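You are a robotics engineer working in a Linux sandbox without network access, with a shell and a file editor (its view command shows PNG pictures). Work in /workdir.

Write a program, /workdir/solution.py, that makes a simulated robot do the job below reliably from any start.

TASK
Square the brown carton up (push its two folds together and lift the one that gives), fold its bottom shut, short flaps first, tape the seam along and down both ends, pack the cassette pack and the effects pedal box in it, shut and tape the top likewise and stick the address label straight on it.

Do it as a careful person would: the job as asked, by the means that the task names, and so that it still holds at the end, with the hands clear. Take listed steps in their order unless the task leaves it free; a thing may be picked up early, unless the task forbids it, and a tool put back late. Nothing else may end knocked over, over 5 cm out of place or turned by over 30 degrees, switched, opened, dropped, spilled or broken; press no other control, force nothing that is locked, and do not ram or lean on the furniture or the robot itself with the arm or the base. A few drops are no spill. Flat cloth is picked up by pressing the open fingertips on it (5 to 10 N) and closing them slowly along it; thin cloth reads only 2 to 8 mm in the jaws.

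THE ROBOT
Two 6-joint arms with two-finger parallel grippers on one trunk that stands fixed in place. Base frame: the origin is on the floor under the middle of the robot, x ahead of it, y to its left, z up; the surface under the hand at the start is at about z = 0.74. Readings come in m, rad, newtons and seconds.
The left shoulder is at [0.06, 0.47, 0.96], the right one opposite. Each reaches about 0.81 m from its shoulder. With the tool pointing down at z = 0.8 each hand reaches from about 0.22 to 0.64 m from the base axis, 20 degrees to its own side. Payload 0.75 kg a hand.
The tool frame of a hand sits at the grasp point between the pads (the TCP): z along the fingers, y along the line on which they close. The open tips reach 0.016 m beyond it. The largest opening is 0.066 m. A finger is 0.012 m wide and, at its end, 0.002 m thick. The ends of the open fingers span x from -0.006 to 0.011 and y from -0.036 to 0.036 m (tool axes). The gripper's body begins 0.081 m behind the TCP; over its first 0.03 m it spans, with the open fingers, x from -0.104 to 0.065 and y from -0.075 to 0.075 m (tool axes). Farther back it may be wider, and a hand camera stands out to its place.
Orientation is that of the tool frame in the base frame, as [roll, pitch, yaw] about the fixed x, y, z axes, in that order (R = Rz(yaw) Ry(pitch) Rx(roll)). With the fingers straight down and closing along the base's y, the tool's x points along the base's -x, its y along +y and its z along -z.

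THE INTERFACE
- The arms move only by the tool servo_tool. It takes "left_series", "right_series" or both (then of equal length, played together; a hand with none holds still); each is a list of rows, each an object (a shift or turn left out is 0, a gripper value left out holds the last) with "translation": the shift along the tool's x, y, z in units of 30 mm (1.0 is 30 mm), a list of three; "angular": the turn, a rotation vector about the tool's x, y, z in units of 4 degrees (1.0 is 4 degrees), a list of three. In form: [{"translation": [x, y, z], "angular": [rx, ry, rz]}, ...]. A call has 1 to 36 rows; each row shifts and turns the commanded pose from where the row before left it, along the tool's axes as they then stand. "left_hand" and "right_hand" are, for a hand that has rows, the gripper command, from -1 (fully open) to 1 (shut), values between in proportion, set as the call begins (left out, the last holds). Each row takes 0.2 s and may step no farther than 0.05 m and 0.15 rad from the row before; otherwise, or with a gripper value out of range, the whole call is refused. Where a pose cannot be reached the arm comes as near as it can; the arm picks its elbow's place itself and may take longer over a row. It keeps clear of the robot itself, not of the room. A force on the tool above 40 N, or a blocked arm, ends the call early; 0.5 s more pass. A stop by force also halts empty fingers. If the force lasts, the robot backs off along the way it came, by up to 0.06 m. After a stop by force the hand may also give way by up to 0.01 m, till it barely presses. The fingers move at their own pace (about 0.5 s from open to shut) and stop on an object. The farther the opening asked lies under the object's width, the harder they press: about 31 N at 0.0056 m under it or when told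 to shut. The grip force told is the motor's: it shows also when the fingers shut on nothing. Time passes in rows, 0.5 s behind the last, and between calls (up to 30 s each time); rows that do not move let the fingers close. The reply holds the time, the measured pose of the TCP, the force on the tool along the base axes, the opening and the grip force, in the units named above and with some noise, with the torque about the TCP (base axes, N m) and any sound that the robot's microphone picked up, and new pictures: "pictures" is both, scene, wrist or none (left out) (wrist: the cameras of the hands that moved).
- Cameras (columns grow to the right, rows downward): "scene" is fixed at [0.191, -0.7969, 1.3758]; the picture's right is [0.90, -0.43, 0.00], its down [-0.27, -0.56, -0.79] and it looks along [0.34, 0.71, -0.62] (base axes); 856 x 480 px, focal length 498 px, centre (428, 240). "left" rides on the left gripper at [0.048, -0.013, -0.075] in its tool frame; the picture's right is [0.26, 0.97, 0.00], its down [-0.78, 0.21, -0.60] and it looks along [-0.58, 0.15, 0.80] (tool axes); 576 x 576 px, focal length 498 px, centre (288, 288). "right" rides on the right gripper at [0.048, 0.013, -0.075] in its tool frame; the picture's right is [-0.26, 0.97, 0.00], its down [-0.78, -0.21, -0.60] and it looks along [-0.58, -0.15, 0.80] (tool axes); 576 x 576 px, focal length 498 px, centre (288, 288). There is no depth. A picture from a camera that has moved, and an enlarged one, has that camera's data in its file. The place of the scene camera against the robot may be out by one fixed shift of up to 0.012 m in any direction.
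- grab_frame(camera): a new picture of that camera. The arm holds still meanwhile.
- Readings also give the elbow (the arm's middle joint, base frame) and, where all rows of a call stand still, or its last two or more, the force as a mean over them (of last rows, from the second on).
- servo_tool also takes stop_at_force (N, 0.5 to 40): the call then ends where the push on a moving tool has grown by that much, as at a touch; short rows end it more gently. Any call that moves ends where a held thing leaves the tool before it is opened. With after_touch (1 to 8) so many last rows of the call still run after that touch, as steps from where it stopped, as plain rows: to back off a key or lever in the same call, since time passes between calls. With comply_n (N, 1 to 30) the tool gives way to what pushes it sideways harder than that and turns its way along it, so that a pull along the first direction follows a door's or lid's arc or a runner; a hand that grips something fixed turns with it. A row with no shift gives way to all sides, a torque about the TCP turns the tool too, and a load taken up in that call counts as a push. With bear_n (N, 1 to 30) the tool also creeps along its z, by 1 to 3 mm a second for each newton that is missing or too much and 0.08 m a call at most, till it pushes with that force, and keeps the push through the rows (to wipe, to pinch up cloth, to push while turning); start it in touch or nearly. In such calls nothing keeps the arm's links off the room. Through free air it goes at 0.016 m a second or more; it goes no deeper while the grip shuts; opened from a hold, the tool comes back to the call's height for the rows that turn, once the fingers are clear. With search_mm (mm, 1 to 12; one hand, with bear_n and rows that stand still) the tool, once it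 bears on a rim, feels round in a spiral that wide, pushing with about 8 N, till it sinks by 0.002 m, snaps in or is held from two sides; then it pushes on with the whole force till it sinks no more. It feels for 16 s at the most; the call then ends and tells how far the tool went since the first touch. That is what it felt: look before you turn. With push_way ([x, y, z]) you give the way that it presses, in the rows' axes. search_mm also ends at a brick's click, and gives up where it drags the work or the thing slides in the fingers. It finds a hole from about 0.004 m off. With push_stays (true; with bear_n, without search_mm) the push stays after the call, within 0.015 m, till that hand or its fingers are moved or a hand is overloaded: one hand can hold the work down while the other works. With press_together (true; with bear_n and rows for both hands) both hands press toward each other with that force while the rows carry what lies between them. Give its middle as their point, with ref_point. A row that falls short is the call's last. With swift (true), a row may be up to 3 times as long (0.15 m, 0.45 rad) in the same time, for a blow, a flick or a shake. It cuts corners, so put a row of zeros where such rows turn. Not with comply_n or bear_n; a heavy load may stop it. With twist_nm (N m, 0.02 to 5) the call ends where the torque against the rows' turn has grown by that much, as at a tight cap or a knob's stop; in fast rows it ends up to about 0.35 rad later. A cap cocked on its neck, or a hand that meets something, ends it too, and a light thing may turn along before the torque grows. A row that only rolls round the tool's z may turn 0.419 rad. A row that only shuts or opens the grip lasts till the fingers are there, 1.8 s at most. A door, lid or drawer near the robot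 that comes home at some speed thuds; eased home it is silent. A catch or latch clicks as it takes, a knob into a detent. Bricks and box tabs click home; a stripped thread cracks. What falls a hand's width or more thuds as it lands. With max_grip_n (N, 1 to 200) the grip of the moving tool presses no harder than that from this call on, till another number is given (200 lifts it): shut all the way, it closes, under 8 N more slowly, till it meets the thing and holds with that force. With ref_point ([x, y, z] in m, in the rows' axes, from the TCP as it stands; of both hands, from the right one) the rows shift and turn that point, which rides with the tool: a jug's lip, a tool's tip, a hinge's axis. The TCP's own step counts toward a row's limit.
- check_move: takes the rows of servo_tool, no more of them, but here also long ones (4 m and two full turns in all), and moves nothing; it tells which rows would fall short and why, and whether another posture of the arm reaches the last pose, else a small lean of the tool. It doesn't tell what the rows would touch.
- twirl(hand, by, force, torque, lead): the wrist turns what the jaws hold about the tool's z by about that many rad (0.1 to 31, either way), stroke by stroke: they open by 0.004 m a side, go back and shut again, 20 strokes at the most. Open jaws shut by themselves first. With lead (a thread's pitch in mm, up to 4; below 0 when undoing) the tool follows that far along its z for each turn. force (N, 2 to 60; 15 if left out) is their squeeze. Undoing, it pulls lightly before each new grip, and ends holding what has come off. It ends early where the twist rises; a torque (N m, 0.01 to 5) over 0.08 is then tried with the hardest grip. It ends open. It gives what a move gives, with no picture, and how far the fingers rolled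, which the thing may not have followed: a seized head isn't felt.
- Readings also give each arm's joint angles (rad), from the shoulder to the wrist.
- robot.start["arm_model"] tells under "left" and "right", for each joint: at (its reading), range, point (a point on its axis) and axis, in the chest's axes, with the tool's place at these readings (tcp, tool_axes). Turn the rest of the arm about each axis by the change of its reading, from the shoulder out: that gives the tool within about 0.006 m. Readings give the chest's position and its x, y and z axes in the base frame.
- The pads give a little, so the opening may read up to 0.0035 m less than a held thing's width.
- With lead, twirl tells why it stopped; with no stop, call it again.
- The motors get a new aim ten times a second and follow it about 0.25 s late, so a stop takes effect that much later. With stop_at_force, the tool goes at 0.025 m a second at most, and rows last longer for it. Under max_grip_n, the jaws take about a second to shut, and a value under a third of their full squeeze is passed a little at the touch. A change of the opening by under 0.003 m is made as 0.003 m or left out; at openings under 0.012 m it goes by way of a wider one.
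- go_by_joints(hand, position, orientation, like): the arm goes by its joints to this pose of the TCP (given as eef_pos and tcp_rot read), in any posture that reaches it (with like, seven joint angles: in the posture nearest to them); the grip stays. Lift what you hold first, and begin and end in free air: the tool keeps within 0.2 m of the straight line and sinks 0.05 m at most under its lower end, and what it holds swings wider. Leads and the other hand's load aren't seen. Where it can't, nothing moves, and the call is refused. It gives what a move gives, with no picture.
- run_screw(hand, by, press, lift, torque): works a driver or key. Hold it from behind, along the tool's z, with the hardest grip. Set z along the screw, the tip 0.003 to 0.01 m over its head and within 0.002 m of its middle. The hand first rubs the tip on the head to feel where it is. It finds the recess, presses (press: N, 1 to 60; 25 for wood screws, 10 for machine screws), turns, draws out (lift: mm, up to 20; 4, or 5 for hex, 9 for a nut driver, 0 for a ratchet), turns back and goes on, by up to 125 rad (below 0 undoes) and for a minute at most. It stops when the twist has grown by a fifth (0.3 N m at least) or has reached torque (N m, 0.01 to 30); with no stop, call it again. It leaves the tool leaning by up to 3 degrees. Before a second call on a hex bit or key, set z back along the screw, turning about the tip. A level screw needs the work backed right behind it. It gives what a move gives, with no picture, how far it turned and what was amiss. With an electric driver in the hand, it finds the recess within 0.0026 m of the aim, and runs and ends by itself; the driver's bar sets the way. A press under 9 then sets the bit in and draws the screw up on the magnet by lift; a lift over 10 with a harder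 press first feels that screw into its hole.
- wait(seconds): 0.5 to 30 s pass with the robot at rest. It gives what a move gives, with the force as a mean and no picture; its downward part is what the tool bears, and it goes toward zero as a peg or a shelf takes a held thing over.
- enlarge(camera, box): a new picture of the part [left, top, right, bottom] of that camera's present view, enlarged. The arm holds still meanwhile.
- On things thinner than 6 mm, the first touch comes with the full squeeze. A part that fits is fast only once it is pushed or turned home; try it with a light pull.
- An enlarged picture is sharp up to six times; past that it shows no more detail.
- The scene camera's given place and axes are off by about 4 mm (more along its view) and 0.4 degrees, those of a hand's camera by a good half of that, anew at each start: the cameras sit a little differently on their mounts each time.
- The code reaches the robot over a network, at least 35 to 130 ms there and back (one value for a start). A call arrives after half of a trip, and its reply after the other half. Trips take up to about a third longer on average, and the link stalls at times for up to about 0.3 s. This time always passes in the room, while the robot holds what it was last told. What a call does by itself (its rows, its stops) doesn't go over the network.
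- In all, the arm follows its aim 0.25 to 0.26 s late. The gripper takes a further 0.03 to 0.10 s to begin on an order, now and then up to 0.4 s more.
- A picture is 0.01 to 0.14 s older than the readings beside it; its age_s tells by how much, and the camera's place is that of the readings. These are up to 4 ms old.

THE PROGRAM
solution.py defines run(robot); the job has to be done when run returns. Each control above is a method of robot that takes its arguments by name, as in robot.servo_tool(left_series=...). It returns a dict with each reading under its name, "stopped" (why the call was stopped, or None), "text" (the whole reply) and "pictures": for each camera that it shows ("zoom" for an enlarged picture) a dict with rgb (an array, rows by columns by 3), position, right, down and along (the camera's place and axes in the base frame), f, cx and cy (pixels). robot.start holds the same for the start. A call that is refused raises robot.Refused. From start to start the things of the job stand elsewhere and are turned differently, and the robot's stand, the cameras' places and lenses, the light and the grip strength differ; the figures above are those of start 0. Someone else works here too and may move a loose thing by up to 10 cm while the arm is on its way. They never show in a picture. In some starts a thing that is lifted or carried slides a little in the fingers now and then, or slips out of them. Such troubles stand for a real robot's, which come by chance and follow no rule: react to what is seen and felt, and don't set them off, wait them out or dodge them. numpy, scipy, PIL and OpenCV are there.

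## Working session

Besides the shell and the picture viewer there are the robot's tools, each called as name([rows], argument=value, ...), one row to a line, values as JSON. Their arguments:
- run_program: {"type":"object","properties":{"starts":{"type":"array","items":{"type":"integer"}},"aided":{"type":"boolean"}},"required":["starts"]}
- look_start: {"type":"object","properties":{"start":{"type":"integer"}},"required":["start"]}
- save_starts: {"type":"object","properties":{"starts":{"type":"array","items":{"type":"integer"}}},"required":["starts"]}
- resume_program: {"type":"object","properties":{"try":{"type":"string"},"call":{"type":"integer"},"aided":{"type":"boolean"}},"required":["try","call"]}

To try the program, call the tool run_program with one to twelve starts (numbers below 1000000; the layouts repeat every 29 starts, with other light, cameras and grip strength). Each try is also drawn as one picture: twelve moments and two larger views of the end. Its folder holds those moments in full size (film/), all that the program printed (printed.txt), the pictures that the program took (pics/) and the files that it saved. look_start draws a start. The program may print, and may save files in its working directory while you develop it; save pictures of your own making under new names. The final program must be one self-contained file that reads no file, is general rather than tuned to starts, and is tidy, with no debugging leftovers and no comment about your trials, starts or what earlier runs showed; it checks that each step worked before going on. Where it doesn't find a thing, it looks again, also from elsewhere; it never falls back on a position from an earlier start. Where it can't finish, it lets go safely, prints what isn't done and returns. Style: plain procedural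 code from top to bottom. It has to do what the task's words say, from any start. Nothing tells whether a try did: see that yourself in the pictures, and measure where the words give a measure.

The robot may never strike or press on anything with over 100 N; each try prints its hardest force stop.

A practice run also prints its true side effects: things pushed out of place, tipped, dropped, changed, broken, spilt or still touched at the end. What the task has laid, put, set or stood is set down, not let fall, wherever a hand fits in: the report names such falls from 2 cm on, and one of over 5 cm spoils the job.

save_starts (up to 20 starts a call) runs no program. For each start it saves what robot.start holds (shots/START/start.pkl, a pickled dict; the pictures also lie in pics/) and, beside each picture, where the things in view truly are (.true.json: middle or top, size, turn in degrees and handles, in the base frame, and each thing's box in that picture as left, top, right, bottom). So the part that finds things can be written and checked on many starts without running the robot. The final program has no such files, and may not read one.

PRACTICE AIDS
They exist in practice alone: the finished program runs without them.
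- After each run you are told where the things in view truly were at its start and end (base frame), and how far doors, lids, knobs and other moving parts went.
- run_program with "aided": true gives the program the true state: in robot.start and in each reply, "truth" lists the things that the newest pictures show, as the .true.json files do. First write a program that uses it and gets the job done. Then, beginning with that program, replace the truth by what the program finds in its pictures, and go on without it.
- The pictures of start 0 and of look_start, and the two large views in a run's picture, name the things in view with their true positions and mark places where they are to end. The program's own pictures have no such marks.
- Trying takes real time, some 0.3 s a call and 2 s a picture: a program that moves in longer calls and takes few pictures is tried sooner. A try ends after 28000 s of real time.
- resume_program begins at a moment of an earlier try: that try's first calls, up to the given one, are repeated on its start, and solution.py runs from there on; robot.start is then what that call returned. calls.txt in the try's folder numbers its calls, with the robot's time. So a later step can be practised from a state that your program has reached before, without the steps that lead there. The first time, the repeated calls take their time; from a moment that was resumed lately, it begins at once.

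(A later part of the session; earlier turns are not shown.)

```bash
cd /workdir && cat runs/133_start118/printed.txt | tail -40; grep -n "def check_table" -A70 f/60_carry.py; cat f/90_run.py
```

```text
Trying again, since something slipped out of the right hand.
Trying again, since something slipped out of the right hand.
Trying again, since the tape gun was not found.
Stopped, since the tape gun was not found. Not done: shutting and taping the top, sticking the label on.
175:def check_table():
176-    """Looks whether everything on the table is still where it was."""
177-    for h in HANDS:
178-        park(h)
179-    for name in S.fallen:
180-        find_fallen(name)
181-    view = picture(SCENE)
182-    for name in [name for name in (GUN, LABEL, *GOODS) if name in S.things]:
183-        if resembles(view, name, S.pose[name]) is False:
184-            look_again(name)
185-    if len(S.pose[CARTON]) == 3:
186-        look_again(CARTON)
187-    else:
188-        angles = [3] if len(S.pose[CARTON]) == 4 else [] if is_taped() else [NEAR, END_A, FAR, END_B]
189-        look_at_carton(expect={k: S.pose[CARTON][k] for k in angles})
190-
191-
192-def lay_down_fallen():
193-    """Lays down again what a fall has left standing on its end."""
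194-    for name in list(S.fallen):
195-        if S.on_end[name]:
196-            carry(name, new_place(name, ())[1])
197-        S.fallen.remove(name)
198-
199-
200-def attempt(step, *details, tries=6):
201-    """Does a step, and begins it afresh when it has gone wrong."""
202-    for tried in range(1, tries + 1):
203-        try:
204-            if tried > 1:
205-                let_go()
206-                check_table()
207-                lay_down_fallen()
208-            return step(*details)
209-        except Trouble as trouble:
210-            if tried == tries:
211-                raise
212-            print(f'Trying again, since {trouble}.')
213-
214-
# ---------------------------------------------------------------- the job

def get_to_know_the_table():
    calibrate()
    survey()
    choose_site()


def open_carton():
    attempt(square_up)
    attempt(stand_up)


def shut_and_tape():
    fold_flaps()
    attempt(tape_seam, tries=3)


def pack_goods():
    attempt(turn_over)
    for name in GOODS:
        attempt(pack, name)


def label_carton():
    attempt(take_label)
    stick_label()
    if abs(label_on_carton()[2]) > 6:
        raise Trouble('the label is not straight')
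    for h in HANDS:
        park(h)


def run(robot):
    steps = [('finding the things', get_to_know_the_table), ('squaring the carton up', open_carton),
             ('shutting and taping the bottom', shut_and_tape), ('packing the goods', pack_goods),
             ('shutting and taping the top', shut_and_tape), ('sticking the label on', label_carton)]
    wake(robot)
    for k, (_, step) in enumerate(steps):
        try:
            step()
        except Exception as trouble:
            print(f'Stopped, since {trouble}. Not done: {", ".join(name for name, _ in steps[k:])}.')
            return give_up()
    print('The carton is packed, taped and labelled.')
```

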